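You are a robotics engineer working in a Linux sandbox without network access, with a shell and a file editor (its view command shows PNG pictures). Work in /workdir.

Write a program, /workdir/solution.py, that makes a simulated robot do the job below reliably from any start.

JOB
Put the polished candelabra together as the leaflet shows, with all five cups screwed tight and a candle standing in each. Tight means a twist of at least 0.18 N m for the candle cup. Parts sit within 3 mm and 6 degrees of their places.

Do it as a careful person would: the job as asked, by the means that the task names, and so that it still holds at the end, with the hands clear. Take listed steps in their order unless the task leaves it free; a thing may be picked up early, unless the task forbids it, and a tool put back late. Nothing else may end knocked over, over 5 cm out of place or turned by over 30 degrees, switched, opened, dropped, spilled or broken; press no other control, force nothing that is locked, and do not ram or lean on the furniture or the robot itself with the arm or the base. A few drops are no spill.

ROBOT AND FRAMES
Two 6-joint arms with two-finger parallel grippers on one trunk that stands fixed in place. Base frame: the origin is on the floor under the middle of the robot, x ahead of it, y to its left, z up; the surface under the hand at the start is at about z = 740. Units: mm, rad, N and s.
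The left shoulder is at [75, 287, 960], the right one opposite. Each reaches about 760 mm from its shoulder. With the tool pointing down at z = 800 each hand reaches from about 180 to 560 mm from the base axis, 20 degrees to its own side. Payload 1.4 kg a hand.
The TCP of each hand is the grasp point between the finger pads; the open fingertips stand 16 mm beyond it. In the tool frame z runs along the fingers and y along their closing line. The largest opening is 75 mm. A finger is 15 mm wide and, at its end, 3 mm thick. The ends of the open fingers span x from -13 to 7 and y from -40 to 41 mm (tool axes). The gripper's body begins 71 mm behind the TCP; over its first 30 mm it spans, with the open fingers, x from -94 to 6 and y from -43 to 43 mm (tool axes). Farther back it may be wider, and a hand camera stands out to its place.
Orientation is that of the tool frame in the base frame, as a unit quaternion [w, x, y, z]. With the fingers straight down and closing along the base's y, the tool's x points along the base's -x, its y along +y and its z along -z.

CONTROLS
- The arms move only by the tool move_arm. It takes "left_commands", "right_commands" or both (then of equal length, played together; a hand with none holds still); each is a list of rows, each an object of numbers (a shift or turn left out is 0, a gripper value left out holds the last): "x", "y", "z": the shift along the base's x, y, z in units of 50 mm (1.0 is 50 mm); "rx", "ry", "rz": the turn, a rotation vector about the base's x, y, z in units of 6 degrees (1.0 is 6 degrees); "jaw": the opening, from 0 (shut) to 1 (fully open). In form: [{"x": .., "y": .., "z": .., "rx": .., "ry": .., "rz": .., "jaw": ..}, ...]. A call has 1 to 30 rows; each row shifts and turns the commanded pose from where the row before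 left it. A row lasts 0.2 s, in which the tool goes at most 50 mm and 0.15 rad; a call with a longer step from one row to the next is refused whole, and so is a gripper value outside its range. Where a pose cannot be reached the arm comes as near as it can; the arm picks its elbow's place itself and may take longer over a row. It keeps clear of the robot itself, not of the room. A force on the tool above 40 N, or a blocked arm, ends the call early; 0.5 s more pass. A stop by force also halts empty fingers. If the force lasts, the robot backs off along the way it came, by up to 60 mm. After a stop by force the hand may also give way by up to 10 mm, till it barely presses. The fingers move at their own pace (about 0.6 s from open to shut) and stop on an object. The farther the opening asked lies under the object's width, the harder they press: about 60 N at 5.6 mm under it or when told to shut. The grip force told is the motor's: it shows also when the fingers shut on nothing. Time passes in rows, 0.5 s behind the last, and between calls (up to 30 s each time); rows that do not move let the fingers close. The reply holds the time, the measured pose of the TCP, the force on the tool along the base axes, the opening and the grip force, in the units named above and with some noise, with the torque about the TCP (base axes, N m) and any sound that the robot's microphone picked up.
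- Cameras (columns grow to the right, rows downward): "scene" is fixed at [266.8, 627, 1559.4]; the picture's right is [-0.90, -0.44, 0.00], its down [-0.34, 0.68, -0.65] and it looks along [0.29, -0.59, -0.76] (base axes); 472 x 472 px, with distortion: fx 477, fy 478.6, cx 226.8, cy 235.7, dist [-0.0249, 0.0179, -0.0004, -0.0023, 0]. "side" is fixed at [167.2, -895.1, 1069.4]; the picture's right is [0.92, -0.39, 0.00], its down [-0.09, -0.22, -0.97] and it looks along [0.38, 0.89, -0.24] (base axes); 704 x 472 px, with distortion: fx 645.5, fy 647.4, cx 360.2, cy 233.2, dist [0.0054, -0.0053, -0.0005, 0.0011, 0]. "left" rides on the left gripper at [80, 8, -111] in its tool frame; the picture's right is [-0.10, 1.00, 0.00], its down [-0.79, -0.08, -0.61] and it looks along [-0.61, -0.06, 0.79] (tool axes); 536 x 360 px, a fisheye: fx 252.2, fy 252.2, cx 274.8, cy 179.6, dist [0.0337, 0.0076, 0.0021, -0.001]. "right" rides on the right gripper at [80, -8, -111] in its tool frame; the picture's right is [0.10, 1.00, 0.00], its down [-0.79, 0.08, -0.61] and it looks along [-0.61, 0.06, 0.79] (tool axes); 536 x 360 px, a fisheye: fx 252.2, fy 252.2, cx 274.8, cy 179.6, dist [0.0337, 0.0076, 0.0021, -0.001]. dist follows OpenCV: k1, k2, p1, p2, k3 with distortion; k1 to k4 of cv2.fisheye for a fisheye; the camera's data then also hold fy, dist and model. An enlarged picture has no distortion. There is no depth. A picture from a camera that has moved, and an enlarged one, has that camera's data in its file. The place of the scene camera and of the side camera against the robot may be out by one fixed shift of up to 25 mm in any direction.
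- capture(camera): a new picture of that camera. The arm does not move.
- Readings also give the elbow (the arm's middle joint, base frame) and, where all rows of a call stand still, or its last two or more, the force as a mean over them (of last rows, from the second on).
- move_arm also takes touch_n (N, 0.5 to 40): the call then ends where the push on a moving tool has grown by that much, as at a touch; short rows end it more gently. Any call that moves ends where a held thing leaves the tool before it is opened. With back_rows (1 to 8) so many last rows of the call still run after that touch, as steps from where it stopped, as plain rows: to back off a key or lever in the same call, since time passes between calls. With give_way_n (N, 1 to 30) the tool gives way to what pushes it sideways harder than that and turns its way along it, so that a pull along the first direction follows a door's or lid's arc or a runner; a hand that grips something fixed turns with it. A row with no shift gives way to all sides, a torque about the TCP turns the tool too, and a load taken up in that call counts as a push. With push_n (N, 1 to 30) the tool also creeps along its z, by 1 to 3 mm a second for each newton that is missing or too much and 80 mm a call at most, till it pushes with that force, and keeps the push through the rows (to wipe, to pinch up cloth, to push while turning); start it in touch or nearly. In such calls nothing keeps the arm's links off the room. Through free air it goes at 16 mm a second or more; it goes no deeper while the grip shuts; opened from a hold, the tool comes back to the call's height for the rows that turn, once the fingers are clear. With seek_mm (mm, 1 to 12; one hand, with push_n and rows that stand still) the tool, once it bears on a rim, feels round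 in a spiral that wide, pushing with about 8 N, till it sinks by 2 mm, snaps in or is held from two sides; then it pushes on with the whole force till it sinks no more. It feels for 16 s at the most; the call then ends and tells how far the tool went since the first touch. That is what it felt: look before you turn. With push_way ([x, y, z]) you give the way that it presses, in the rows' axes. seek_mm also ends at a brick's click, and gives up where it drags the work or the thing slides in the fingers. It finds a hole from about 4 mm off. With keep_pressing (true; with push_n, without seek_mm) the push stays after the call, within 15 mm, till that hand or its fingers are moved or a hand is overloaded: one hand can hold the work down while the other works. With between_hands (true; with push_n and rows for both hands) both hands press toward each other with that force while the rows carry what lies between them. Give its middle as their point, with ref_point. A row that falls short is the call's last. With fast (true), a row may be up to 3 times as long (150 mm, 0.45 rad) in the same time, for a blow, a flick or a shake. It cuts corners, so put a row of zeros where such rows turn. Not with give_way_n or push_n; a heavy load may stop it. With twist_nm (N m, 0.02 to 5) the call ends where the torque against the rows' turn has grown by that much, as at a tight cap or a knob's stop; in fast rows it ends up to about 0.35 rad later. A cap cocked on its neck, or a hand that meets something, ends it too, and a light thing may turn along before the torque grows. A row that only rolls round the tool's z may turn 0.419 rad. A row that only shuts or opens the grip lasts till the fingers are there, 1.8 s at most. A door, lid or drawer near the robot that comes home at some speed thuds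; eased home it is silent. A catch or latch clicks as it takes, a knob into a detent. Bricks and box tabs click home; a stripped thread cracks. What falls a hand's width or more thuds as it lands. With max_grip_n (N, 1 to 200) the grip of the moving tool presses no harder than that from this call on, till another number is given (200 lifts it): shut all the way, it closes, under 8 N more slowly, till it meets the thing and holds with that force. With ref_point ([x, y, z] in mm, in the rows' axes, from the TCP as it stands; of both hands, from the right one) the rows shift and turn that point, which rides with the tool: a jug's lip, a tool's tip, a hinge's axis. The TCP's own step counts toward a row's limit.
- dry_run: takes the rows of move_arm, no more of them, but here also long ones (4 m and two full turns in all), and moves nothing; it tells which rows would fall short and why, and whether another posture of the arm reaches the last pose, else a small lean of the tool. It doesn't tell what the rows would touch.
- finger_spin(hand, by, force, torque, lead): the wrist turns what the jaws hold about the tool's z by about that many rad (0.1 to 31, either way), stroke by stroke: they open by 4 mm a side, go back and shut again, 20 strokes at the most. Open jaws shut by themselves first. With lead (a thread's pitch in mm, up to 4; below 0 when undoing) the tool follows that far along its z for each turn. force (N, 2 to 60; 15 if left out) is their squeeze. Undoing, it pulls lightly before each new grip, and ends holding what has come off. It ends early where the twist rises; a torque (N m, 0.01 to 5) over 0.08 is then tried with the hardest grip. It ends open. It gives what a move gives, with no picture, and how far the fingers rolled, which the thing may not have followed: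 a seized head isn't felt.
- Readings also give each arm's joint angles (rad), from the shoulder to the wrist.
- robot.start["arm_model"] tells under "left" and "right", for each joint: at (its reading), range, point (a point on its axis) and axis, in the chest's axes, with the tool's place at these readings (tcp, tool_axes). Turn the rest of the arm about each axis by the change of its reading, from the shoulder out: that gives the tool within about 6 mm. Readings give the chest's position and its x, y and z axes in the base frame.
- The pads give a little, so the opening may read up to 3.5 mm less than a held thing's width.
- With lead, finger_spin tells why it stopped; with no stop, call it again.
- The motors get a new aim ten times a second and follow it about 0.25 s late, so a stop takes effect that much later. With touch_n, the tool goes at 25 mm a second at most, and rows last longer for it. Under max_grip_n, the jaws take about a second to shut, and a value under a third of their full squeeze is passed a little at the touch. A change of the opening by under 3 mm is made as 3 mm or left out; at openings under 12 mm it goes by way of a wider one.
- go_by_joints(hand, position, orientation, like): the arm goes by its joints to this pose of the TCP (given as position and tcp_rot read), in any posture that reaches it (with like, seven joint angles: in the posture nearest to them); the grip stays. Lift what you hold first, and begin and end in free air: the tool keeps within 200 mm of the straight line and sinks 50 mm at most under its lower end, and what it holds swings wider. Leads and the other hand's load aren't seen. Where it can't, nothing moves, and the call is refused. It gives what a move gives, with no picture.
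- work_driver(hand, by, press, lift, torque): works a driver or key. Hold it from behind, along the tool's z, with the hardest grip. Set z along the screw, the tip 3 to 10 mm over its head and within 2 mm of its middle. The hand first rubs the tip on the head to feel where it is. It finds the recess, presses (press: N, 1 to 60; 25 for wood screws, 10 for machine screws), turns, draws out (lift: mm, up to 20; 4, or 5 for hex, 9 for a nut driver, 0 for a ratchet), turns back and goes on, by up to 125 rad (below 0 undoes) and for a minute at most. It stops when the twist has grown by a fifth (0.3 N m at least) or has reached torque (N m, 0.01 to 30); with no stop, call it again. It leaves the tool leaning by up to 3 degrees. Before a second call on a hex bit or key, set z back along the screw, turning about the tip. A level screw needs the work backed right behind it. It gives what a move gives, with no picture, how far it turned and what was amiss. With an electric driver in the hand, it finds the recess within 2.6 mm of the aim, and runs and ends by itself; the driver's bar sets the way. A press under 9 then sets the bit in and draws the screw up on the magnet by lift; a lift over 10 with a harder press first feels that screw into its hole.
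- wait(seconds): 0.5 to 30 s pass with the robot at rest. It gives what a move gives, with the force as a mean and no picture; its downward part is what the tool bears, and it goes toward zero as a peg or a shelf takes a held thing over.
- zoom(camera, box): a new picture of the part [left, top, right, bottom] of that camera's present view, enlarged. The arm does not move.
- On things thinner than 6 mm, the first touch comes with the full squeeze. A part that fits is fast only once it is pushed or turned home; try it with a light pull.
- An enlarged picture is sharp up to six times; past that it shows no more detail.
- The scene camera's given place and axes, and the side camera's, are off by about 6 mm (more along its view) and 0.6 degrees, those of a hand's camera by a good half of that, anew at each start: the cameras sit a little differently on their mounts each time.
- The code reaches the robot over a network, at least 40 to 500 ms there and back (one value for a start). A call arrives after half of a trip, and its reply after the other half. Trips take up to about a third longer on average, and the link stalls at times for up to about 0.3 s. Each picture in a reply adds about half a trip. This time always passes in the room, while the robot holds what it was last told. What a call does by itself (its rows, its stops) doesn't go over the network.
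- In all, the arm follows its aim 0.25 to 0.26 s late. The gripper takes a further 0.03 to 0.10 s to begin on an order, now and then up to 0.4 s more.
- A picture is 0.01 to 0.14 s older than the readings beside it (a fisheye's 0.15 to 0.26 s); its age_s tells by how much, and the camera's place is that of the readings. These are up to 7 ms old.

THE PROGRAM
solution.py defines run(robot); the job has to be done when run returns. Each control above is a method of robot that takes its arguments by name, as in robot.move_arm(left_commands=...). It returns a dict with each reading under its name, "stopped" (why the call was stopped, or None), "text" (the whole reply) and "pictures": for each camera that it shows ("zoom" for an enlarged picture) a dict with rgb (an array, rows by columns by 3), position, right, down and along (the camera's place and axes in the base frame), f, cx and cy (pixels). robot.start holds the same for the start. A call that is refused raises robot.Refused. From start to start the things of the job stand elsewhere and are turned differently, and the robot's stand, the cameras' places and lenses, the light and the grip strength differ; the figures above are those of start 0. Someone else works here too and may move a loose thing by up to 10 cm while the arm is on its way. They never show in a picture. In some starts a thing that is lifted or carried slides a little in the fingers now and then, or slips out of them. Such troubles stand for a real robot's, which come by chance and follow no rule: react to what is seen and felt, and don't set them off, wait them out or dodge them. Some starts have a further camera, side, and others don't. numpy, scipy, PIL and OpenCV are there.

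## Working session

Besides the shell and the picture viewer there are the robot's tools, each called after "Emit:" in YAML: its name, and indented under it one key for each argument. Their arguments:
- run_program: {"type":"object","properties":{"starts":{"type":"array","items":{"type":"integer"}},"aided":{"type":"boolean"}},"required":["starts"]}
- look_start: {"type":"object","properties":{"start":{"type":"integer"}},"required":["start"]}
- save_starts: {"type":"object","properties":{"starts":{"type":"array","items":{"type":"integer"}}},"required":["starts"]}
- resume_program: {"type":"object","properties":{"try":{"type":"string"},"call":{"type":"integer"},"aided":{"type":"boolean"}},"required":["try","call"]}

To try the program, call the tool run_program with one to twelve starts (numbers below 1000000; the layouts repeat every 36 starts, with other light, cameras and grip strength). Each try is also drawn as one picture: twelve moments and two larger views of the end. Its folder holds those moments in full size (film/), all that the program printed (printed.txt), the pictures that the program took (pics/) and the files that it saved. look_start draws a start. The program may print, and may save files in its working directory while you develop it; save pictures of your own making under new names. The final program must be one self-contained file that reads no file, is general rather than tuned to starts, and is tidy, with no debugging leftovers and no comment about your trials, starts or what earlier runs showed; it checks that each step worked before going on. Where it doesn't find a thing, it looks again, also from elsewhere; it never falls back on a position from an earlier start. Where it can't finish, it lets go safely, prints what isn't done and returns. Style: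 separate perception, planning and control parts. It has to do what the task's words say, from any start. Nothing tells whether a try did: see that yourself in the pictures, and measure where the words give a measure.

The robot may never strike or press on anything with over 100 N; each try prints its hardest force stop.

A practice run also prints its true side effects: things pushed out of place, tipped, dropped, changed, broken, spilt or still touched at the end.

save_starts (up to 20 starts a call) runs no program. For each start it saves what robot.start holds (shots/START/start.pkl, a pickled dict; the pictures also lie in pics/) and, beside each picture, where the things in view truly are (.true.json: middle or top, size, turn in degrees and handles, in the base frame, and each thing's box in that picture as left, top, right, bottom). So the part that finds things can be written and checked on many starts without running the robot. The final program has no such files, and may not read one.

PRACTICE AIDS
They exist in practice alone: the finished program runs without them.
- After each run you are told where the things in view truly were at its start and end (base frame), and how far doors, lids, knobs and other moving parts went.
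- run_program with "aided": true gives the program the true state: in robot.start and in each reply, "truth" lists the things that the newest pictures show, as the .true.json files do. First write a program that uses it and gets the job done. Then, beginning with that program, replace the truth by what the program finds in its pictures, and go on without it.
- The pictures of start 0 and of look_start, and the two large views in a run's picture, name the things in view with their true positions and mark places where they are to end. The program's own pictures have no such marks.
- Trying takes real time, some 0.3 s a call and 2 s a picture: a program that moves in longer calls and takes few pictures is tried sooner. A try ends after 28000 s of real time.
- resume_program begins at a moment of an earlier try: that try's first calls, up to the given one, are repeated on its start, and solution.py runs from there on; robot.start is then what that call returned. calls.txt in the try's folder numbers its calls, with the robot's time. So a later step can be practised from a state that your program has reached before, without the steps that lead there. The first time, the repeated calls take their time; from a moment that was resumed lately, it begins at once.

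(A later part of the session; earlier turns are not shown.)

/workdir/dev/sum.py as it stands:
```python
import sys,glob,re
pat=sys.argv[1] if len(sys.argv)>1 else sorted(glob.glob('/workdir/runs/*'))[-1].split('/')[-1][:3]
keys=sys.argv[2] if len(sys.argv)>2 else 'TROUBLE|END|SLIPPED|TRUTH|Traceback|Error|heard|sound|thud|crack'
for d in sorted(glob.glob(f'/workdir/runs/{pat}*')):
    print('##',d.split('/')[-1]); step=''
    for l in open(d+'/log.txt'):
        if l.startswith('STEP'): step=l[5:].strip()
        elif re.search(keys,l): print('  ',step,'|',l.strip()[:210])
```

```bash
cd /workdir; python3 dev/sum.py 018
```

```text
## 018_start0
   the baluster | [121] TROUBLE Trouble('the baluster does not go down')
   pan 2 of 5 | [226] TROUBLE Trouble('the foot is not where it was')
   pan 2 of 5 | [237] TROUBLE Trouble('the foot is not where it was')
   pan 2 of 5 | [247] TROUBLE Trouble('the foot is not where it was')
   pan 2 of 5 | [257] TROUBLE Trouble('the foot is not where it was')
   pan 2 of 5 | [267] TROUBLE Trouble('the foot is not where it was')
   pan 2 of 5 | [277] TROUBLE Trouble('the foot is not where it was')
   pan 2 of 5 | [287] TROUBLE Trouble('the foot is not where it was')
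   pan 2 of 5 | END GAVE UP at pan 2 of 5: the foot is not where it was real 424 cpu 66 {'zoom': (135, 99), 'move_arm': (127, 217), 'capture': (26, 18)}
## 018_start1
   the collar | [78] left SLIPPED(0.36) collar f=1417 score 0.61 n=355 chi=0.7 d=[-0.  -0.  -2.7] [-0.6  0.6 -0. ]
   the baluster | [113] left SLIPPED(0.52) baluster f=1136 score 0.67 n=376 chi=0.5 d=[-0.6 -0.2  0.3] [ 1.1 -1.9  0.1]
   the sleeve | [177] TROUBLE Trouble('the sleeve does not go down')
   cup 1 of 5 | [314] right SLIPPED(0.22) cup f=1300 score 0.77 n=370 chi=0.7 d=[1.4 0.6 2.2] [ 0.1 -0.  -0. ]
   cup 2 of 5 | [395] right SLIPPED(0.21) cup f=1336 score 0.78 n=380 chi=0.6 d=[-0.4 -0.6 -1.7] [ 0.5 -0.5  0. ]
   candle 1 of 5 | [651] right SLIPPED(0.72) candle f=753 score 0.88 n=172 chi=1.5 d=[2.3 0.9 1. ] [ 1.4 -3.2 -0.3]
   candle 1 of 5 | [653] TROUBLE Trouble('the foot is not where it was')
   candle 1 of 5 | [659] TROUBLE Trouble('the foot is not where it was')
   candle 1 of 5 | [666] TROUBLE Trouble('the foot is not where it was')
   candle 1 of 5 | [672] TROUBLE Trouble('the foot is not where it was')
   candle 1 of 5 | [679] TROUBLE Trouble('the foot is not where it was')
   candle 1 of 5 | [685] TROUBLE Trouble('the foot is not where it was')
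   candle 1 of 5 | [691] TROUBLE Trouble('the foot is not where it was')
   candle 1 of 5 | END GAVE UP at candle 1 of 5: the foot is not where it was real 2301 cpu 127 {'zoom': (237, 202), 'move_arm': (435, 1933), 'capture': (20, 18)}
## 018_start2
   the sleeve | [182] TROUBLE Trouble('the sleeve does not go down')
   candle 1 of 5 | [686] right SLIPPED(0.75) candle f=788 score 0.87 n=187 chi=1.3 d=[2.2 1.1 1.4] [ 1.1 -2.1 -0.1]
   candle 1 of 5 | [688] TROUBLE Trouble('the foot is not where it was')
   candle 1 of 5 | [696] TROUBLE Trouble('the foot is not where it was')
   candle 1 of 5 | [705] TROUBLE Trouble('the foot is not where it was')
   candle 1 of 5 | [713] TROUBLE Trouble('the foot is not where it was')
   candle 1 of 5 | [721] TROUBLE Trouble('the foot is not where it was')
   candle 1 of 5 | [729] TROUBLE Trouble('the foot is not where it was')
   candle 1 of 5 | [737] TROUBLE Trouble('the foot is not where it was')
   candle 1 of 5 | END GAVE UP at candle 1 of 5: the foot is not where it was real 2116 cpu 129 {'zoom': (250, 173), 'move_arm': (468, 1780), 'capture': (20, 13)}
## 018_start3
   standing the foot | [60] left SLIPPED(0.31) foot f=378 score 0.77 n=424 chi=1.1 d=[ 3.6 -2.4  0.5] [-1.3 -1.6  0. ]
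   the cross | [169] TROUBLE Trouble('the cross does not go down')
   pan 4 of 5 | [332] right SLIPPED(0.18) pan f=1141 score 0.79 n=675 chi=1.0 d=[-0.1 -0.2 -2.9] [-3.1  2.6 -0.1]
   candle 1 of 5 | [712] TROUBLE Trouble('the foot is not where it was')
   candle 1 of 5 | [718] TROUBLE Trouble('the foot is not where it was')
   candle 1 of 5 | [724] TROUBLE Trouble('the foot is not where it was')
   candle 1 of 5 | [730] TROUBLE Trouble('the foot is not where it was')
   candle 1 of 5 | [736] TROUBLE Trouble('the foot is not where it was')
   candle 1 of 5 | [742] TROUBLE Trouble('the foot is not where it was')
   candle 1 of 5 | [748] TROUBLE Trouble('the foot is not where it was')
   candle 1 of 5 | END GAVE UP at candle 1 of 5: the foot is not where it was real 2210 cpu 128 {'zoom': (249, 180), 'move_arm': (480, 1866), 'capture': (20, 14)}
```

```bash
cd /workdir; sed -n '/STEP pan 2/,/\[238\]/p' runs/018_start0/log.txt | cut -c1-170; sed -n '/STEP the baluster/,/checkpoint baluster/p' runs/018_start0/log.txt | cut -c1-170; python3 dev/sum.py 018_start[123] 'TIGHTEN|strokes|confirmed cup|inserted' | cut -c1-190
```

```text
STEP pan 2 of 5
   [218] right pan f=1097 score 0.80 n=763 chi=1.3 d=[-0.9 -0.7  0.6] [-0.1  0.1 -0. ]
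   [220] right pan f=1082 score 0.83 n=759 chi=3.6 d=[-0.2  1.3 -0.3] [-0.1 -0.  -0. ]
   [224] right pan f=1077 score 0.78 n=687 chi=1.4 d=[ 0.4 -0.1  0.6] [ 0.1 -0.  -0. ]
  [224] took pan right pitch 30 w 47.0 in hand [ 0.37  0.03 15.1 ] axis [0.23 0.02]
   [226] right pan f=1099 score 0.87 n=688 chi=0.1 d=[ 0.  0. -0.] [ 0. -0. -0.]
  [226] TROUBLE Trouble('the foot is not where it was')
   [230] identify foot by right: False [(0.33, [353.0, 89.0, 740.0]), (0.31, [299.0, 131.0, 740.0])] -> 
   [233] identify foot by scene: False [(0.37, [290.0, -16.0, 740.0]), (0.35, [272.0, -67.0, 740.0])] -> 
   [235] side foot+5 f=2220 score 0.65 n=730 chi=1.2 d=[ 3.1  3.6 -0.1] [-0.  0. -0.]
   [235] identify foot by side: True [(0.59, [278.0, -4.0, 740.0]), (0.32, [284.0, 110.0, 740.0]), (0.31, [287.0, 146.0, 740.0])] -> [280.8  -0.9 740. ]
  [235] took pan right pitch 30 w 47.0 in hand [ 0.35  0.03 15.11] axis [-0.24 -0.67]
   [237] right pan f=1099 score 0.86 n=687 chi=0.1 d=[ 0.  0. -0.] [ 0. -0.  0.]
  [237] TROUBLE Trouble('the foot is not where it was')
   [240] identify foot by right: False [(0.32, [347.0, 89.0, 740.0])] -> 
   [243] identify foot by scene: False [(0.35, [272.0, -70.0, 740.0]), (0.35, [296.0, -16.0, 740.0])] -> 
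   [245] side foot+5 f=2220 score 0.65 n=733 chi=1.0 d=[ 3.   3.1 -0. ] [-0.  0. -0.]
   [245] identify foot by side: True [(0.58, [278.0, -4.0, 740.0]), (0.31, [284.0, 110.0, 740.0]), (0.3, [287.0, 146.0, 740.0])] -> [280.78  -0.98 740.  ]
  [245] took pan right pitch 30 w 47.0 in hand [ 0.34  0.03 15.12] axis [-0.08  0.11]
   [247] right pan f=1099 score 0.87 n=687 chi=0.1 d=[ 0.  0. -0.] [ 0. -0. -0.]
  [247] TROUBLE Trouble('the foot is not where it was')
   [250] identify foot by right: False [(0.33, [347.0, 89.0, 740.0])] -> 
   [253] identify foot by scene: False [(0.35, [290.0, -13.0, 740.0]), (0.35, [272.0, -70.0, 740.0])] -> 
   [255] side foot+5 f=2220 score 0.65 n=734 chi=0.9 d=[ 3.   3.2 -0.1] [-0.  0. -0.]
   [255] identify foot by side: True [(0.59, [278.0, -4.0, 740.0]), (0.31, [284.0, 110.0, 740.0]), (0.3, [287.0, 146.0, 740.0])] -> [280.78  -0.98 740.  ]
  [255] took pan right pitch 30 w 47.0 in hand [ 0.33  0.03 15.13] axis [-0.01  0.16]
   [257] right pan f=1099 score 0.86 n=687 chi=0.1 d=[ 0.  0. -0.] [-0. -0.  0.]
  [257] TROUBLE Trouble('the foot is not where it was')
   [260] identify foot by right: False [(0.32, [344.0, 89.0, 740.0])] -> 
   [263] identify foot by scene: False [(0.35, [296.0, -16.0, 740.0]), (0.34, [269.0, -76.0, 740.0])] -> 
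   [265] side foot+5 f=2220 score 0.65 n=733 chi=0.8 d=[ 3.   3.1 -0. ] [-0.  0. -0.]
   [265] identify foot by side: True [(0.59, [278.0, -4.0, 740.0]), (0.31, [284.0, 110.0, 740.0])] -> [280.76  -1.04 740.  ]
  [265] took pan right pitch 30 w 47.0 in hand [ 0.33  0.03 15.14] axis [0.41 0.42]
   [267] right pan f=1099 score 0.86 n=687 chi=0.0 d=[ 0.  0. -0.] [ 0. -0. -0.]
  [267] TROUBLE Trouble('the foot is not where it was')
   [270] identify foot by right: False [(0.33, [347.0, 92.0, 740.0])] -> 
   [273] identify foot by scene: False [(0.35, [296.0, -16.0, 740.0]), (0.35, [272.0, -70.0, 740.0])] -> 
   [275] side foot+5 f=2220 score 0.65 n=733 chi=0.9 d=[ 3.   3.3 -0.1] [-0.  0. -0.]
   [275] identify foot by side: True [(0.59, [278.0, -4.0, 740.0]), (0.32, [284.0, 110.0, 740.0]), (0.3, [287.0, 146.0, 740.0])] -> [280.76  -0.98 740.  ]
  [275] took pan right pitch 30 w 47.0 in hand [ 0.32  0.03 15.15] axis [-0.06 -0.02]
   [277] right pan f=1099 score 0.87 n=688 chi=0.0 d=[-0. -0.  0.] [-0.  0. -0.]
  [277] TROUBLE Trouble('the foot is not where it was')
   [280] identify foot by right: False [(0.33, [350.0, 89.0, 740.0])] -> 
   [283] identify foot by scene: False [(0.36, [290.0, -16.0, 740.0]), (0.36, [272.0, -70.0, 740.0])] -> 
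   [285] side foot+5 f=2220 score 0.66 n=728 chi=0.9 d=[ 3.1  6.3 -0.1] [-0.  0. -0.]
   [285] identify foot by side: True [(0.58, [278.0, -7.0, 740.0]), (0.32, [284.0, 110.0, 740.0])] -> [280.77  -1.   740.  ]
  [285] took pan right pitch 30 w 47.0 in hand [ 0.33  0.03 15.15] axis [-0.17 -0.3 ]
   [287] right pan f=1099 score 0.87 n=688 chi=0.0 d=[ 0.  0. -0.] [ 0.  0. -0.]
  [287] TROUBLE Trouble('the foot is not where it was')
END GAVE UP at pan 2 of 5: the foot is not where it was real 424 cpu 66 {'zoom': (135, 99), 'move_arm': (127, 217), 'capture': (26, 18)}
STEP the baluster
   [101] left baluster f=1537 score 0.69 n=450 chi=1.0 d=[-0.5 -0.5 -0.2] [ 0.1 -0.  -0. ]
   [103] left baluster f=1168 score 0.71 n=430 chi=2.1 d=[ 0.1  0.8 -0.4] [-0.  -0.1  0. ]
   [109] left baluster f=1125 score 0.67 n=396 chi=1.1 d=[-0.3  0.5  0.2] [ 0.2 -0.3  0. ]
  [109] took baluster left pitch -12 w 40.2 in hand [ 0.93 -0.02 21.89] axis [-0.15  0.06]
   [111] left baluster f=1156 score 0.60 n=397 chi=3.1 d=[0.4 0.5 0.2] [ 0.5 -0.5 -0. ]
   [112] left foot+collar f=1134 score 0.77 n=783 chi=2.4 d=[ 1.1  1.4 -0.1] [ 0.1 -0.   0. ]
   [114] scene baluster+2 f=2651 score 0.77 n=506 chi=2.3 d=[0.5 1.4 0.6] [-0.1  0.3 -0. ]
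   [115] side baluster+2 f=3652 score 0.75 n=201 chi=0.9 d=[0.1 0.7 0. ] [-0.1  0.  -0. ]
   [116] left baluster+2 f=795 score 0.70 n=748 chi=1.0 d=[ 0.  0. -0.] [ 0.  -0.2 -0. ]
   [120] left baluster+2 f=771 score 0.70 n=745 chi=1.1 d=[0.  0.  0.1] [ 0.1 -0.1 -0. ]
  [120] aligned [-0.18  0.16  2.45] doubt [0.22 0.23 0.29] in hand [ 1.53 -0.   21.94]
  [121] TROUBLE Trouble('the baluster does not go down')
  [122] took baluster left pitch -12 w 40.2 in hand [ 1.53 -0.   21.94] axis [-0.37  0.21]
   [124] left baluster f=1156 score 0.61 n=397 chi=0.4 d=[0.  0.  0.1] [ 0.1 -0.1 -0. ]
   [125] left foot+collar f=1141 score 0.78 n=707 chi=1.6 d=[-0.7 -0.4  0.3] [-0.1  0.1 -0. ]
   [127] scene baluster+2 f=2651 score 0.75 n=510 chi=1.1 d=[0.1 0.3 0.5] [ 0.1  0.2 -0. ]
   [128] side baluster+2 f=3652 score 0.74 n=202 chi=1.0 d=[0.1 0.7 0.1] [-0.1  0.1  0. ]
   [129] left baluster+2 f=815 score 0.71 n=792 chi=1.4 d=[ 0.  0. -0.] [ 0.  -0.1 -0. ]
   [131] left baluster+2 f=776 score 0.71 n=751 chi=0.4 d=[ 0.  0. -0.] [ 0.  -0.1  0. ]
  [131] aligned [ 0.24 -0.02  2.8 ] doubt [0.18 0.19 0.22] in hand [ 1.61 -0.01 21.86]
   [132] STOPPED: stopped in row 12 (left hand): the force on the tool changed by as much as was asked; the commanded pose now lies on the row's line, as far along as the
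  [136] inserted [ 0.41  0.15 -0.49] [-0.11  0.21] F [-1.7, 2.0, 2.7]
   [138] left foot+2 f=1477 score 0.75 n=1051 chi=1.7 d=[ 0.  -0.2  0.2] [-0. -0. -0.]
  [138] confirmed baluster [-0.37  0.07  0.13] cross yaw 27 foot [280.71  -1.12]
== checkpoint baluster after call 138 clock 194.0
## 018_start1
   the collar | [99] inserted [ 0.39  0.91 -0.12] [-0.18 -0.09] F [-1.2, 2.5, 4.2]
   the baluster | [125] inserted [-1.1  -0.42 -0.02] [ 0.55 -0.14] F [-2.4, 2.8, 2.9]
   the cross | [153] inserted [-0.41  0.38 -0.1 ] [-0.1   0.04] F [0.1, 1.6, 6.2]
   the sleeve | [190] inserted [ 0.19 -0.04 -0.49] [-0.03 -0.18] F [0.0, 1.1, 3.5]
   pan 1 of 5 | [213] inserted [-0.12 -0.54  0.01] [0.03 0.01] F [-0.1, 0.0, 2.4]
   pan 2 of 5 | [237] inserted [-0.1  -0.13  0.32] [-0.31 -0.23] F [-0.1, 0.5, 1.5]
   pan 3 of 5 | [262] inserted [ 0.5   0.2  -0.03] [-0.15  0.12] F [-1.3, 0.5, 1.4]
   pan 4 of 5 | [284] inserted [-0.32  0.59 -0.  ] [0.22 0.08] F [0.7, -0.4, 2.7]
   pan 5 of 5 | [304] inserted [ 0.25  0.37 -1.25] [-0.15 -0.32] F [-0.4, -1.1, 3.2]
   cup 1 of 5 | [333] inserted [-0.69 -0.52  2.85] [0.54 0.58] F [-2.7, -2.4, 1.3]
   cup 1 of 5 | [333] strokes [ 15.   -53.99 162.01]
   cup 1 of 5 | [382] TIGHTEN True idle 0.04 h -1.6 turn 41 [-0.09, 0.15, 0.18, 0.21, 0.23, 0.2, 0.15, 0.22, 0.27, 0.28, 0.36, 0.42] side [ 1.49 -0.04]
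   cup 1 of 5 | [384] confirmed cup [-0.14 -0.15 -0.02] cross yaw -48 foot [276.98  -1.06]
   cup 2 of 5 | [408] inserted [ 0.17 -0.39  3.04] [-0.1  -0.09] F [1.5, 1.8, 1.7]
   cup 2 of 5 | [408] strokes [ 15.   -56.22 159.78]
   cup 2 of 5 | [449] TIGHTEN True idle 0.06 h -0.3 turn 16 [-0.07, 0.16, 0.29, 0.35, 0.49, 0.54] side [-0.45 -0.7 ]
   cup 2 of 5 | [451] confirmed cup [-0.02  0.11  0.31] cross yaw -49 foot [277.13  -1.32]
   cup 3 of 5 | [469] inserted [-0.01  0.07  3.29] [0.12 0.05] F [0.9, -1.1, 2.0]
   cup 3 of 5 | [469] strokes [ 15.   -41.92 174.08]
   cup 3 of 5 | [512] TIGHTEN True idle 0.04 h -0.4 turn 20 [-0.07, 0.11, 0.06, 0.2, 0.32, 0.4, 0.39] side [0.17 1.67]
   cup 3 of 5 | [514] confirmed cup [-0.06  0.11  0.28] cross yaw -49 foot [277.21  -1.32]
   cup 4 of 5 | [534] inserted [-0.   -0.55  3.12] [-0.34 -0.11] F [-0.6, -1.2, 1.6]
   cup 4 of 5 | [534] strokes [ 15.   -67.31 148.69]
   cup 4 of 5 | [574] TIGHTEN True idle 0.04 h -0.4 turn 13 [-0.08, 0.23, 0.25, 0.38, 0.45] side [-0.15 -0.56]
   cup 4 of 5 | [576] confirmed cup [0.   0.05 0.29] cross yaw -49 foot [276.99  -1.44]
   cup 5 of 5 | [602] inserted [-0.26 -0.82  3.39] [0.2  0.25] F [-0.6, -1.2, 5.0]
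   cup 5 of 5 | [602] strokes [ 15.   -50.06 165.94]
   cup 5 of 5 | [641] TIGHTEN True idle 0.05 h -0.5 turn 12 [-0.07, 0.22, 0.27, 0.38, 0.47] side [-0.19 -0.97]
   cup 5 of 5 | [643] confirmed cup [0.   0.05 0.3 ] cross yaw -50 foot [277.03  -1.34]
## 018_start2
   the collar | [87] inserted [-1.58 -0.36 -0.02] [0.46 0.08] F [-2.1, 2.9, 3.1]
   the baluster | [116] inserted [-1.07 -0.11  0.11] [-0.05 -0.05] F [0.3, 1.0, 2.3]
   the cross | [157] inserted [-0.88 -0.03  0.21] [ 0.22 -0.02] F [0.7, 1.0, 7.9]
   the sleeve | [195] inserted [ 0.15 -0.12 -0.58] [-0.   -0.16] F [0.9, -1.8, 2.6]
   pan 1 of 5 | [222] inserted [0.52 0.3  0.22] [-0.2  -0.24] F [0.8, 2.0, 5.6]
   pan 2 of 5 | [251] inserted [ 0.25  0.33 -0.48] [0.19 0.28] F [-1.6, -1.5, 1.8]
   pan 3 of 5 | [272] inserted [ 0.34  1.33 -0.17] [-0.07  0.13] F [0.1, 0.5, 1.9]
   pan 4 of 5 | [293] inserted [-0.29  1.52 -0.91] [-0.14 -0.17] F [0.3, -0.2, 3.7]
   pan 5 of 5 | [317] inserted [ 0.24  0.88 -0.51] [ 0.09 -0.02] F [1.1, 1.6, 2.5]
   cup 1 of 5 | [346] inserted [ 0.76 -0.56  3.03] [-0.04 -0.05] F [-1.0, -1.5, 3.7]
   cup 1 of 5 | [346] strokes [ 15.   -57.86 164.14]
   cup 1 of 5 | [393] TIGHTEN True idle 0.08 h -1.0 turn 36 [-0.11, 0.16, 0.2, 0.23, 0.2, 0.25, 0.3, 0.34, 0.36, 0.42, 0.48] side [ 0.41 -0.08]
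   cup 1 of 5 | [395] confirmed cup [ 0.31 -0.09  0.27] cross yaw -54 foot [274.46  19.84]
   cup 2 of 5 | [413] inserted [-0.   -0.18  3.57] [0.17 0.17] F [2.5, 3.5, 4.3]
   cup 2 of 5 | [413] strokes [ 15.   -55.52 160.48]
   cup 2 of 5 | [457] TIGHTEN True idle 0.08 h -0.1 turn 16 [-0.05, 0.2, 0.3, 0.35, 0.46, 0.54] side [0.42 0.05]
   cup 2 of 5 | [459] confirmed cup [-0.01  0.15  0.37] cross yaw -55 foot [274.77  19.59]
   cup 3 of 5 | [492] inserted [-0.37  0.26  3.6 ] [-0.15  0.03] F [1.1, 0.3, 2.0]
   cup 3 of 5 | [492] strokes [ 15.   -47.07 174.93]
   cup 3 of 5 | [538] TIGHTEN True idle 0.07 h -0.4 turn 29 [-0.04, 0.24, 0.32, 0.27, 0.27, 0.17, 0.19, 0.37, 0.41] side [-1.15  3.98]
   cup 3 of 5 | [540] confirmed cup [-0.08  0.08  0.37] cross yaw -55 foot [274.97  19.95]
   cup 4 of 5 | [560] inserted [ 0.24 -0.43  3.4 ] [-0.06 -0.19] F [-0.5, 0.4, 0.3]
   cup 4 of 5 | [560] strokes [ 15.   -64.49 151.51]
   cup 4 of 5 | [602] TIGHTEN True idle 0.06 h -0.4 turn 16 [-0.06, 0.18, 0.3, 0.34, 0.4, 0.5] side [1.9  0.02]
   cup 4 of 5 | [604] confirmed cup [-0.05  0.09  0.33] cross yaw -55 foot [274.39  20.1 ]
   cup 5 of 5 | [631] inserted [ 0.35 -0.22  3.3 ] [0.21 0.21] F [0.0, 0.4, 4.3]
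   cup 5 of 5 | [631] strokes [ 15.   -52.05 169.95]
   cup 5 of 5 | [676] TIGHTEN True idle 0.05 h 0.0 turn 25 [-0.04, 0.18, 0.15, 0.09, 0.18, 0.3, 0.37, 0.42] side [-0.43  0.15]
   cup 5 of 5 | [678] confirmed cup [-0.06  0.04  0.35] cross yaw -56 foot [274.99  19.77]
## 018_start3
   the collar | [97] inserted [-0.47 -0.71 -0.49] [0.44 0.15] F [0.8, -0.5, 3.6]
   the baluster | [136] inserted [ 0.04 -0.32 -0.35] [ 0.05 -0.13] F [-1.2, 1.9, 0.8]
   the cross | [182] inserted [-0.49  0.17 -0.12] [-0.04  0.02] F [-2.2, 3.3, 2.9]
   the sleeve | [210] inserted [-0.45 -1.14 -0.67] [-0.44  0.25] F [-0.6, 0.5, 3.4]
   pan 1 of 5 | [250] inserted [-0.43 -1.4   0.51] [-0.35 -0.03] F [-1.1, -2.0, 2.7]
   pan 2 of 5 | [283] inserted [ 1.07 -0.19 -0.23] [-0.23 -0.07] F [0.0, 0.1, 1.0]
   pan 3 of 5 | [319] inserted [-0.35 -0.63 -0.7 ] [-0.04  0.17] F [0.0, -0.3, 2.8]
   pan 4 of 5 | [344] inserted [-0.3 -0.4 -0.6] [-0.27 -0.08] F [-0.1, -0.6, 3.1]
   pan 5 of 5 | [376] inserted [ 0.31  0.54 -1.11] [-0.29 -0.37] F [-0.2, -0.3, 3.3]
   cup 1 of 5 | [408] inserted [-0.09 -0.28  3.09] [0.02 0.01] F [-0.3, -0.5, 1.8]
   cup 1 of 5 | [408] strokes [ 15.   -54.51 161.49]
   cup 1 of 5 | [455] TIGHTEN True idle 0.04 h -1.1 turn 32 [-0.12, 0.17, 0.17, 0.23, 0.22, 0.27, 0.28, 0.28, 0.35, 0.41] side [-0.04  0.96]
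   cup 1 of 5 | [457] confirmed cup [-0.08 -0.03  0.06] cross yaw -45 foot [270.07 -15.76]
   cup 2 of 5 | [473] inserted [ 0.13 -0.15  3.33] [0.05 0.09] F [1.6, 1.8, 2.3]
   cup 2 of 5 | [473] strokes [ 15.   -56.15 159.85]
   cup 2 of 5 | [514] TIGHTEN True idle 0.04 h 0.0 turn 12 [-0.05, 0.19, 0.29, 0.39, 0.43] side [ 0.42 -0.62]
   cup 2 of 5 | [516] confirmed cup [-0.03  0.11  0.26] cross yaw -46 foot [270.49 -16.08]
   cup 3 of 5 | [536] inserted [-0.54  0.07  3.42] [-0.06 -0.28] F [-1.4, -1.6, 0.1]
   cup 3 of 5 | [536] strokes [ 15.   -41.55 174.45]
   cup 3 of 5 | [575] TIGHTEN True idle 0.06 h -0.4 turn 12 [-0.14, 0.13, 0.28, 0.37, 0.43] side [-0.62  0.13]
   cup 3 of 5 | [577] confirmed cup [0.   0.06 0.34] cross yaw -46 foot [270.14 -16.12]
   cup 4 of 5 | [593] inserted [-0.5  -0.35  3.3 ] [-0.   -0.08] F [1.4, 0.6, 6.2]
   cup 4 of 5 | [593] strokes [ 15.   -68.31 147.69]
   cup 4 of 5 | [634] TIGHTEN True idle 0.07 h -0.3 turn 16 [-0.06, 0.15, 0.24, 0.35, 0.43, 0.5] side [ 0.83 -0.47]
   cup 4 of 5 | [636] confirmed cup [0.05 0.02 0.35] cross yaw -46 foot [270.17 -16.37]
   cup 5 of 5 | [656] inserted [ 0.37 -0.91  3.12] [0.12 0.28] F [-0.4, -1.6, 9.5]
   cup 5 of 5 | [656] strokes [ 15.   -51.38 164.62]
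   cup 5 of 5 | [697] TIGHTEN True idle 0.06 h 0.5 turn 12 [-0.07, 0.21, 0.28, 0.37, 0.44] side [-1.   -0.95]
   cup 5 of 5 | [699] confirmed cup [0.1  0.05 0.23] cross yaw -47 foot [270.43 -16.1 ]
```

```bash
cd /workdir; wc -l dev/src/*.py dev/*.py; ls runs | tail -20
```

```text
   119 dev/src/a_geometry.py
   235 dev/src/b_shapes.py
   671 dev/src/c_perception.py
   292 dev/src/d_planning.py
   134 dev/src/e_control.py
   404 dev/src/f_job.py
   100 dev/base.py
     4 dev/build.py
  1855 dev/core.py
    52 dev/devjob.py
    61 dev/harness.py
     9 dev/ov.py
    38 dev/prof0.py
    21 dev/servo.py
     8 dev/sum.py
   168 dev/vis.py
  4171 total
005_start12
005_start2
005_start7
006_start0
007_start0
007_start3
008_start3
009_start0
010_start0
011_start0
012_start0
013_start0
014_start0
015_start0
016_start0
017_start0
018_start0
018_start1
018_start2
018_start3
```

```bash
cd /workdir; cat dev/src/a_geometry.py dev/src/b_shapes.py
```

```text
"""Puts the candelabra together: collar, baluster, arm cross, sleeve, pans, cups, candles.

Units are mm, rad, N and s. A pose is a 4 x 4 matrix. The file has five parts: geometry,
shapes, perception, planning and control; run() at its end goes through the leaflet's steps.
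"""
import cv2
import numpy as np
from scipy.linalg import block_diag
from scipy.spatial import ConvexHull, cKDTree
from scipy.spatial.transform import Rotation

# ======================================================================================
# Geometry
# ======================================================================================

UP = np.array([0.0, 0.0, 1.0])
DEG = np.pi / 180


def unit(v):
    v = np.asarray(v, float)
    return v / (np.linalg.norm(v, axis=-1, keepdims=True) + 1e-12)


def skew(v):
    return np.array([[0, -v[2], v[1]], [v[2], 0, -v[0]], [-v[1], v[0], 0]])


def turn(vector):
    """Rotation matrix of a rotation vector."""
    return cv2.Rodrigues(np.array(vector, float))[0]


def turn_vector(R):
    """Rotation vector of a rotation matrix."""
    v = np.array([R[2, 1] - R[1, 2], R[0, 2] - R[2, 0], R[1, 0] - R[0, 1]]) / 2
    sine, cosine = np.linalg.norm(v), (np.trace(R) - 1) / 2
    if cosine < -0.99:
        return Rotation.from_matrix(R).as_rotvec()
    return v * np.arctan2(sine, cosine) / sine if sine > 1e-12 else v


def turn_onto(a, b):
    """The least rotation that takes direction a to direction b."""
    axis = np.cross(a, b)
    if np.linalg.norm(axis) < 1e-9:
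        axis = np.cross(a, [0.6, 0.8, 0.0])
    return turn(unit(axis) * angle_between(a, b))


def angle_between(a, b):
    return np.arctan2(np.linalg.norm(np.cross(a, b)), np.dot(a, b))


def pose(R=np.eye(3), at=(0, 0, 0)):
    T = np.eye(4)
    T[:3, :3], T[:3, 3] = R, at
    return T


def inverse(T):
    return pose(T[:3, :3].T, -T[:3, :3].T @ T[:3, 3])


def to_world(T, points):
    return np.asarray(points, float) @ T[:3, :3].T + T[:3, 3]


def to_local(T, points):
    return (np.asarray(points, float) - T[:3, 3]) @ T[:3, :3]


def shifted(T, by):
    return pose(T[:3, :3], T[:3, 3] + by)


def twisted(T, twist):
    """T shifted by twist[:3] and turned about its own origin by twist[3:]."""
    return pose(turn(twist[3:]) @ T[:3, :3], T[:3, 3] + twist[:3])


def turned_about(T, point, vector):
    R = turn(vector)
    return pose(R @ T[:3, :3], point + R @ (T[:3, 3] - point))


def twist_between(A, B):
    return np.r_[B[:3, 3] - A[:3, 3], turn_vector(B[:3, :3] @ A[:3, :3].T)]


def lever(offset):
    """Maps a twist about one point to the twist about a point that lies offset from it."""
    M = np.eye(6)
    M[:3, 3:] = -skew(offset)
    return M


def heading(v):
    return np.arctan2(v[1], v[0])


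def flat(angle):
    """The level unit vector with this heading."""
    return np.array([np.cos(angle), np.sin(angle), 0.0])


def wrap(angle, period=2 * np.pi):
    return (angle + period / 2) % period - period / 2


def tool_axes(yaw, pitch):
    """Fingers down, leaning away from the hand's camera by pitch, then turned about z by yaw."""
    return turn(yaw * UP) @ turn([0, -pitch, 0]) @ np.diag([-1.0, 1.0, -1.0])


def tool_yaw(T):
    return heading(np.cross(T[:3, 1], UP))


# ======================================================================================
# Shapes: each solid gives its outline, what it hides, and points on its surface
# ======================================================================================

class Lathe:
    """A turned solid. The profile (r, z) runs out along the bottom, up, and in over the top."""

    def __init__(self, profile, at=(0, 0, 0), creases=()):
        self.corner = np.array(profile, float)
        self.at = np.array(at, float)
        self.creases = creases
        self.side = np.roll(self.corner, -1, 0) - self.corner
        self.length = np.linalg.norm(self.side, axis=1)
        self.normal = np.c_[self.side[:, 1], -self.side[:, 0]] / self.length[:, None]
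        before = np.roll(self.normal, 1, 0)
        self.convex = before[:, 0] * self.normal[:, 1] > before[:, 1] * self.normal[:, 0]
        rings = []
        for corner, side, length in zip(self.corner, self.side, self.length):
            for r, z in corner + np.arange(0, 1, 5 / length)[:, None] * side:
                a = np.linspace(0, 2 * np.pi, int(r * 1.3) + 3, endpoint=False)
                rings.append(np.c_[r * np.cos(a), r * np.sin(a), np.full(len(a), z)])
        self.cloud = np.vstack(rings) + self.at

    def outline(self, eye, step):
        eye = eye - self.at
        far, facing = np.hypot(eye[0], eye[1]) + 1e-9, heading(eye)
        points, tangents = [], []
        for k, (r, z) in enumerate(self.corner):
            if r > 0:
                count = max(10, int(2 * np.pi * r / step))
                a = (np.arange(count) + 0.5) * 2 * np.pi / count
                below, above = (self.normal[[k - 1, k], :1] * (far * np.cos(a) - r)
                                + self.normal[[k - 1, k], 1:] * (eye[2] - z) > 0)
                rim = (below != above) & self.convex[k]
                a = a[rim | (below & above & (k in self.creases))] + facing
                points.append(np.c_[r * np.cos(a), r * np.sin(a), np.full(len(a), z)])
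                tangents.append(np.c_[-np.sin(a), np.cos(a), 0 * a])
            out, up = self.normal[k]
            cosine = (r - up * (eye[2] - z) / out) / far if out > 0.05 else 1
            count = int(round(self.length[k] / step))
            if abs(cosine) < 1 and count:
                share = (np.arange(count)[:, None] + 0.5) / count
                for a in (facing + np.arccos(cosine), facing - np.arccos(cosine)):
                    line = self.side[k, 0] * flat(a) + self.side[k, 1] * UP
                    points.append(r * flat(a) + z * UP + share * line)
                    tangents.append(np.tile(unit(line), (count, 1)))
        return np.vstack(points) + self.at, np.vstack(tangents)

    def hides(self, points, ray, far):
        """Whether each ray crosses one of the profile's cones on its way to the eye."""
        p = points - self.at
        out, up = self.normal.T
        level = (self.corner * self.normal).sum(1) - 0.05
        u, w = level - up * p[:, 2:], -up * ray[:, 2:]
        a = out ** 2 * (ray[:, :2] ** 2).sum(1)[:, None] - w * w + 1e-12
        b = out ** 2 * (p[:, :2] * ray[:, :2]).sum(1)[:, None] - u * w
        c = out ** 2 * (p[:, :2] ** 2).sum(1)[:, None] - u * u
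        root = np.sqrt(np.maximum(b * b - a * c, 0)) * (np.abs(out) > 1e-6)
        crossed = np.zeros(a.shape, bool)
        for t in ((root - b) / a, (-root - b) / a):
            r = np.hypot(p[:, :1] + t * ray[:, :1], p[:, 1:2] + t * ray[:, 1:2])
            z = p[:, 2:] + t * ray[:, 2:]
            share = ((r - self.corner[:, 0]) * self.side[:, 0]
                     + (z - self.corner[:, 1]) * self.side[:, 1]) / self.length ** 2
            crossed |= ((t > 0.4) & (t < far[:, None]) & (share >= 0) & (share <= 1)
                        & (np.abs(out * r + up * z - level) < 1e-3))
        return crossed.any(1)


class Tube:
    """A round bar along a path; with no radius, a bare edge."""

    def __init__(self, path, radius):
        self.path, self.radius = np.array(path, float), radius
        self.axis, along = self.walk(3.0)
        side = unit(np.cross(along, [0.3, 0.5, 0.8]))
        self.cloud = np.vstack([self.axis + radius * sign * way for sign in (1, -1)
                                for way in (side, np.cross(along, side))])

    def walk(self, step):
        points, tangents = [], []
        for a, b in zip(self.path, self.path[1:]):
            count = max(1, int(round(np.linalg.norm(b - a) / step)))
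            points.append(a + (np.arange(count)[:, None] + 0.5) / count * (b - a))
            tangents.append(np.tile(unit(b - a), (count, 1)))
        return np.vstack(points), np.vstack(tangents)

    def outline(self, eye, step):
        if not self.radius:
            return self.walk(step)
        points, tangents = self.walk(2 * step)
        side = unit(np.cross(tangents, points - eye)) * self.radius
        return np.vstack([points + side, points - side]), np.vstack([tangents, tangents])

    def hides(self, points, ray, far):
        gap = self.axis - points[:, None]
        t = (gap * ray[:, None]).sum(2)
        return ((t > 0) & ((gap ** 2).sum(2) - t * t < (0.93 * self.radius) ** 2)).any(1)


class Block:
    """The convex hull of some corners. It has no outline of its own."""

    def __init__(self, corners):
        self.cloud = np.array(corners, float)
        self.planes = np.unique(ConvexHull(self.cloud).equations.round(6), axis=0)

    def outline(self, eye, step):
        return np.zeros((0, 3)), np.zeros((0, 3))

    def distance(self, points):
        return (points @ self.planes[:, :3].T + self.planes[:, 3]).max(1)

    def hides(self, points, ray, far):
        height = points @ self.planes[:, :3].T + self.planes[:, 3] - 0.8
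        rate = ray @ self.planes[:, :3].T + 1e-12
        t = -height / rate
        enter = np.where(rate < 0, t, -np.inf).max(1)
        leave = np.where(rate > 0, t, np.inf).min(1)
        return np.maximum(enter, 0) < np.minimum(leave, far)


class Shape:
    """Solids that make up one rigid thing."""

    def __init__(self, *solids):
        self.solids = solids
        self.cloud = np.vstack([s.cloud for s in solids])
        self.centre, self.radius = self.ball(self.cloud)
        self.balls = [self.ball(s.cloud) for s in solids]

    @staticmethod
    def ball(cloud):
        centre = (cloud.min(0) + cloud.max(0)) / 2
        return centre, np.linalg.norm(cloud - centre, axis=1).max() + 2

    def outline(self, eye, step):
        parts = [s.outline(eye, step) for s in self.solids]
        return np.vstack([p for p, _ in parts]), np.vstack([t for _, t in parts])

    def hides(self, points, eye):
        far = np.linalg.norm(eye - points, axis=1)
        ray = (eye - points) / far[:, None]
        hidden = np.zeros(len(points), bool)
        for solid, (centre, radius) in zip(self.solids, self.balls):
            gap = centre - points
            near = ((gap ** 2).sum(1) - (gap * ray).sum(1) ** 2 < radius ** 2) & ~hidden
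            if near.any():
                hidden[near] = solid.hides(points[near], ray[near], far[near])
        return hidden


def box(xs, ys, zs):
    return [(x, y, z) for x in xs for y in ys for z in zs]


TABLE = 740.0
ROD_TOP = 153.0
ARM_RADIUS, ARM_SEAT, ARM_STUD_TOP = 85.0, 36.0, 49.5
HUB_BOTTOM, HUB_TOP = 19.0, 41.0
PAN_FLOOR, CUP_FLOOR, CUP_RIM = 3.0, 14.0, 36.0
STACK = {"collar": 22.0, "baluster": 42.0, "cross": 84.0 - HUB_BOTTOM, "sleeve": 106.0}
STACK_TOP = 140.0
TRAY_TOP, TRAY_HALF = 10.0, (165.0, 110.0)
TRAY_COLUMNS = (-130.0, -65.0, 0.0, 65.0, 130.0)
TRAY_ROWS = {"cup": (-75.0, TRAY_TOP), "pan": (0.0, TRAY_TOP + 8), "candle": (75.0, TRAY_TOP)}


def cross_shape():
    solids = [Lathe([(4.3, 19), (14.4, 19), (14.4, 38.5), (13, 40.7), (4.3, 40.7)], creases=(3, 4))]
    bar = [(15, 24.5), (24.7, 24.5), (29.7, 22.5), (45, 6.6), (69.4, 6.3), (81.3, 12.6),
           (84.9, 18.7), (85, 30)]
    seat = [(0, 31.3), (9.7, 31.3), (9.7, 36), (2.8, 36), (2.8, 48), (1.85, 49.5), (0, 49.5)]
    for way in map(flat, np.arange(4) * np.pi / 2):
        solids.append(Lathe(seat, ARM_RADIUS * way, creases=(2,)))
        solids.append(Tube([r * way + z * UP for r, z in bar], 4.0))
    return Shape(*solids)


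def tray_shape():
    x, y = TRAY_HALF
    solids = [Tube([(-x, -y, TRAY_TOP), (x, -y, TRAY_TOP), (x, y, TRAY_TOP), (-x, y, TRAY_TOP),
                    (-x, -y, TRAY_TOP)], 0)]
    for column in TRAY_COLUMNS:
        solids.append(Lathe([(11.75, 0), (15.9, 0), (15.9, 14), (11.75, 14)],
                            (column, 75, TRAY_TOP), creases=(2, 3)))
        solids.append(Lathe([(0, 0), (9, 0), (9, 8), (2.9, 8), (2.9, 13), (1.9, 14.2), (0, 14.2)],
                            (column, 0, TRAY_TOP)))
    return Shape(*solids)


SHAPES = {
    "foot": Shape(Lathe([(0, 0), (55.7, 0), (55.7, 4.8), (50, 8.1), (35, 13.6), (22.2, 18.2),
                         (18.8, 22.1), (3.95, 22.1), (3.95, 138.6), (2.9, 138.6), (2.9, 151.7),
                         (1.85, 153.1), (0, 153.1)], creases=(2, 6))),
    "collar": Shape(Lathe([(4.4, 0), (17.95, 0), (17.95, 8.8), (16.75, 10.7), (12.9, 14.1),
                           (12.5, 20), (4.4, 20)], creases=(0, 1, 5, 6))),
    "baluster": Shape(Lathe([(4.4, 0), (12, 0), (17, 4.5), (20, 11), (20.5, 15.5), (19, 22),
                             (15.5, 28.5), (11, 35.5), (10, 38), (13, 40), (13, 42), (4.4, 42)],
                            creases=(0, 1, 10, 11))),
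    "sleeve": Shape(Lathe([(4.4, 0), (12, 0), (12, 3), (10, 5), (10, 29), (12, 31), (12, 34),
                           (4.4, 34)], creases=(0, 1, 6, 7))),
    "cross": cross_shape(),
    "pan": Shape(Lathe([(3.45, 0), (8.6, 0), (24.47, 5), (24.47, 9), (22.37, 9), (22.37, 5.5),
                        (9, 3), (3.45, 3)], creases=(0, 3, 4, 5, 7))),
    "cup": Shape(Lathe([(3, 0), (10.4, 0), (10.4, 2.9), (8.7, 5.6), (9.2, 8.8), (13.45, 13),
                        (13.45, 32), (15, 34), (15, 36), (12.23, 36), (11.6, 32.4), (11.6, 14),
                        (0, 14), (0, 10), (3, 10)], creases=(0, 1, 8, 9))),
    "candle": Shape(Lathe([(0, 0), (10.55, 0), (10.55, 76.2), (8.9, 81.1), (3.1, 86), (0, 86)])),
    "tray": tray_shape(),
}

# The gripper, in the tool frame. A finger's sections are (z, least x, thickness).
FULL_OPEN = 75.0
FINGER_SECTIONS = [(16, -5.5, 3), (-12, -31, 7.5), (-38, -62, 19), (-47, -97, 22), (-62, -97, 23)]
FINGER_EDGES = [[(7.9, 0.9, 13.6), (8, 2.6, 5.8), (8, 4.3, -4.3), (8.1, 6.3, -15.8),
                 (8.2, 12.2, -30.5), (8.3, 18.1, -44.5)],
                [(5.9, 0, 13.8), (-4.3, 0, 13.7), (-9.7, 0, 8.7), (-20.5, 0, -4.8),
                 (-32.6, 0.9, -18.2), (-40.6, 1.3, -27.7)]]
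OPEN_FINGERS = Shape(*[Tube((np.array(edge) + [0, FULL_OPEN / 2, 0]) * [1, side, 1], 0)
                       for edge in FINGER_EDGES for side in (1, -1)])
FINGER_BLOCKS = {side: [Block([(x, side * y, z) for z, back, thick in pair
                               for x in (7, back) for y in (0, thick)])
                        for pair in zip(FINGER_SECTIONS, FINGER_SECTIONS[1:])]
                 for side in (1, -1)}
PALM_BLOCKS = [Block(box((-95, 6), (-46, 46), (-62, -86))),
               Block([(-44 + 36 * np.cos(a), 36 * np.sin(a), z)
                      for a in np.arange(8) * np.pi / 4 for z in (-86, -270)])]
CAMERA_BLOCKS = [Block(box((-10, 75), (-11, 11), (-119, -129))),
                 Block([(x, y, z) for y in (-22, 22)
                        for x, z in ((71, -121), (91, -104), (108, -125), (87, -142))])]
FINGER_SHAPES = {side: Shape(*blocks) for side, blocks in FINGER_BLOCKS.items()}
PALM_SHAPE, CAMERA_SHAPE = Shape(*PALM_BLOCKS), Shape(*CAMERA_BLOCKS)
```

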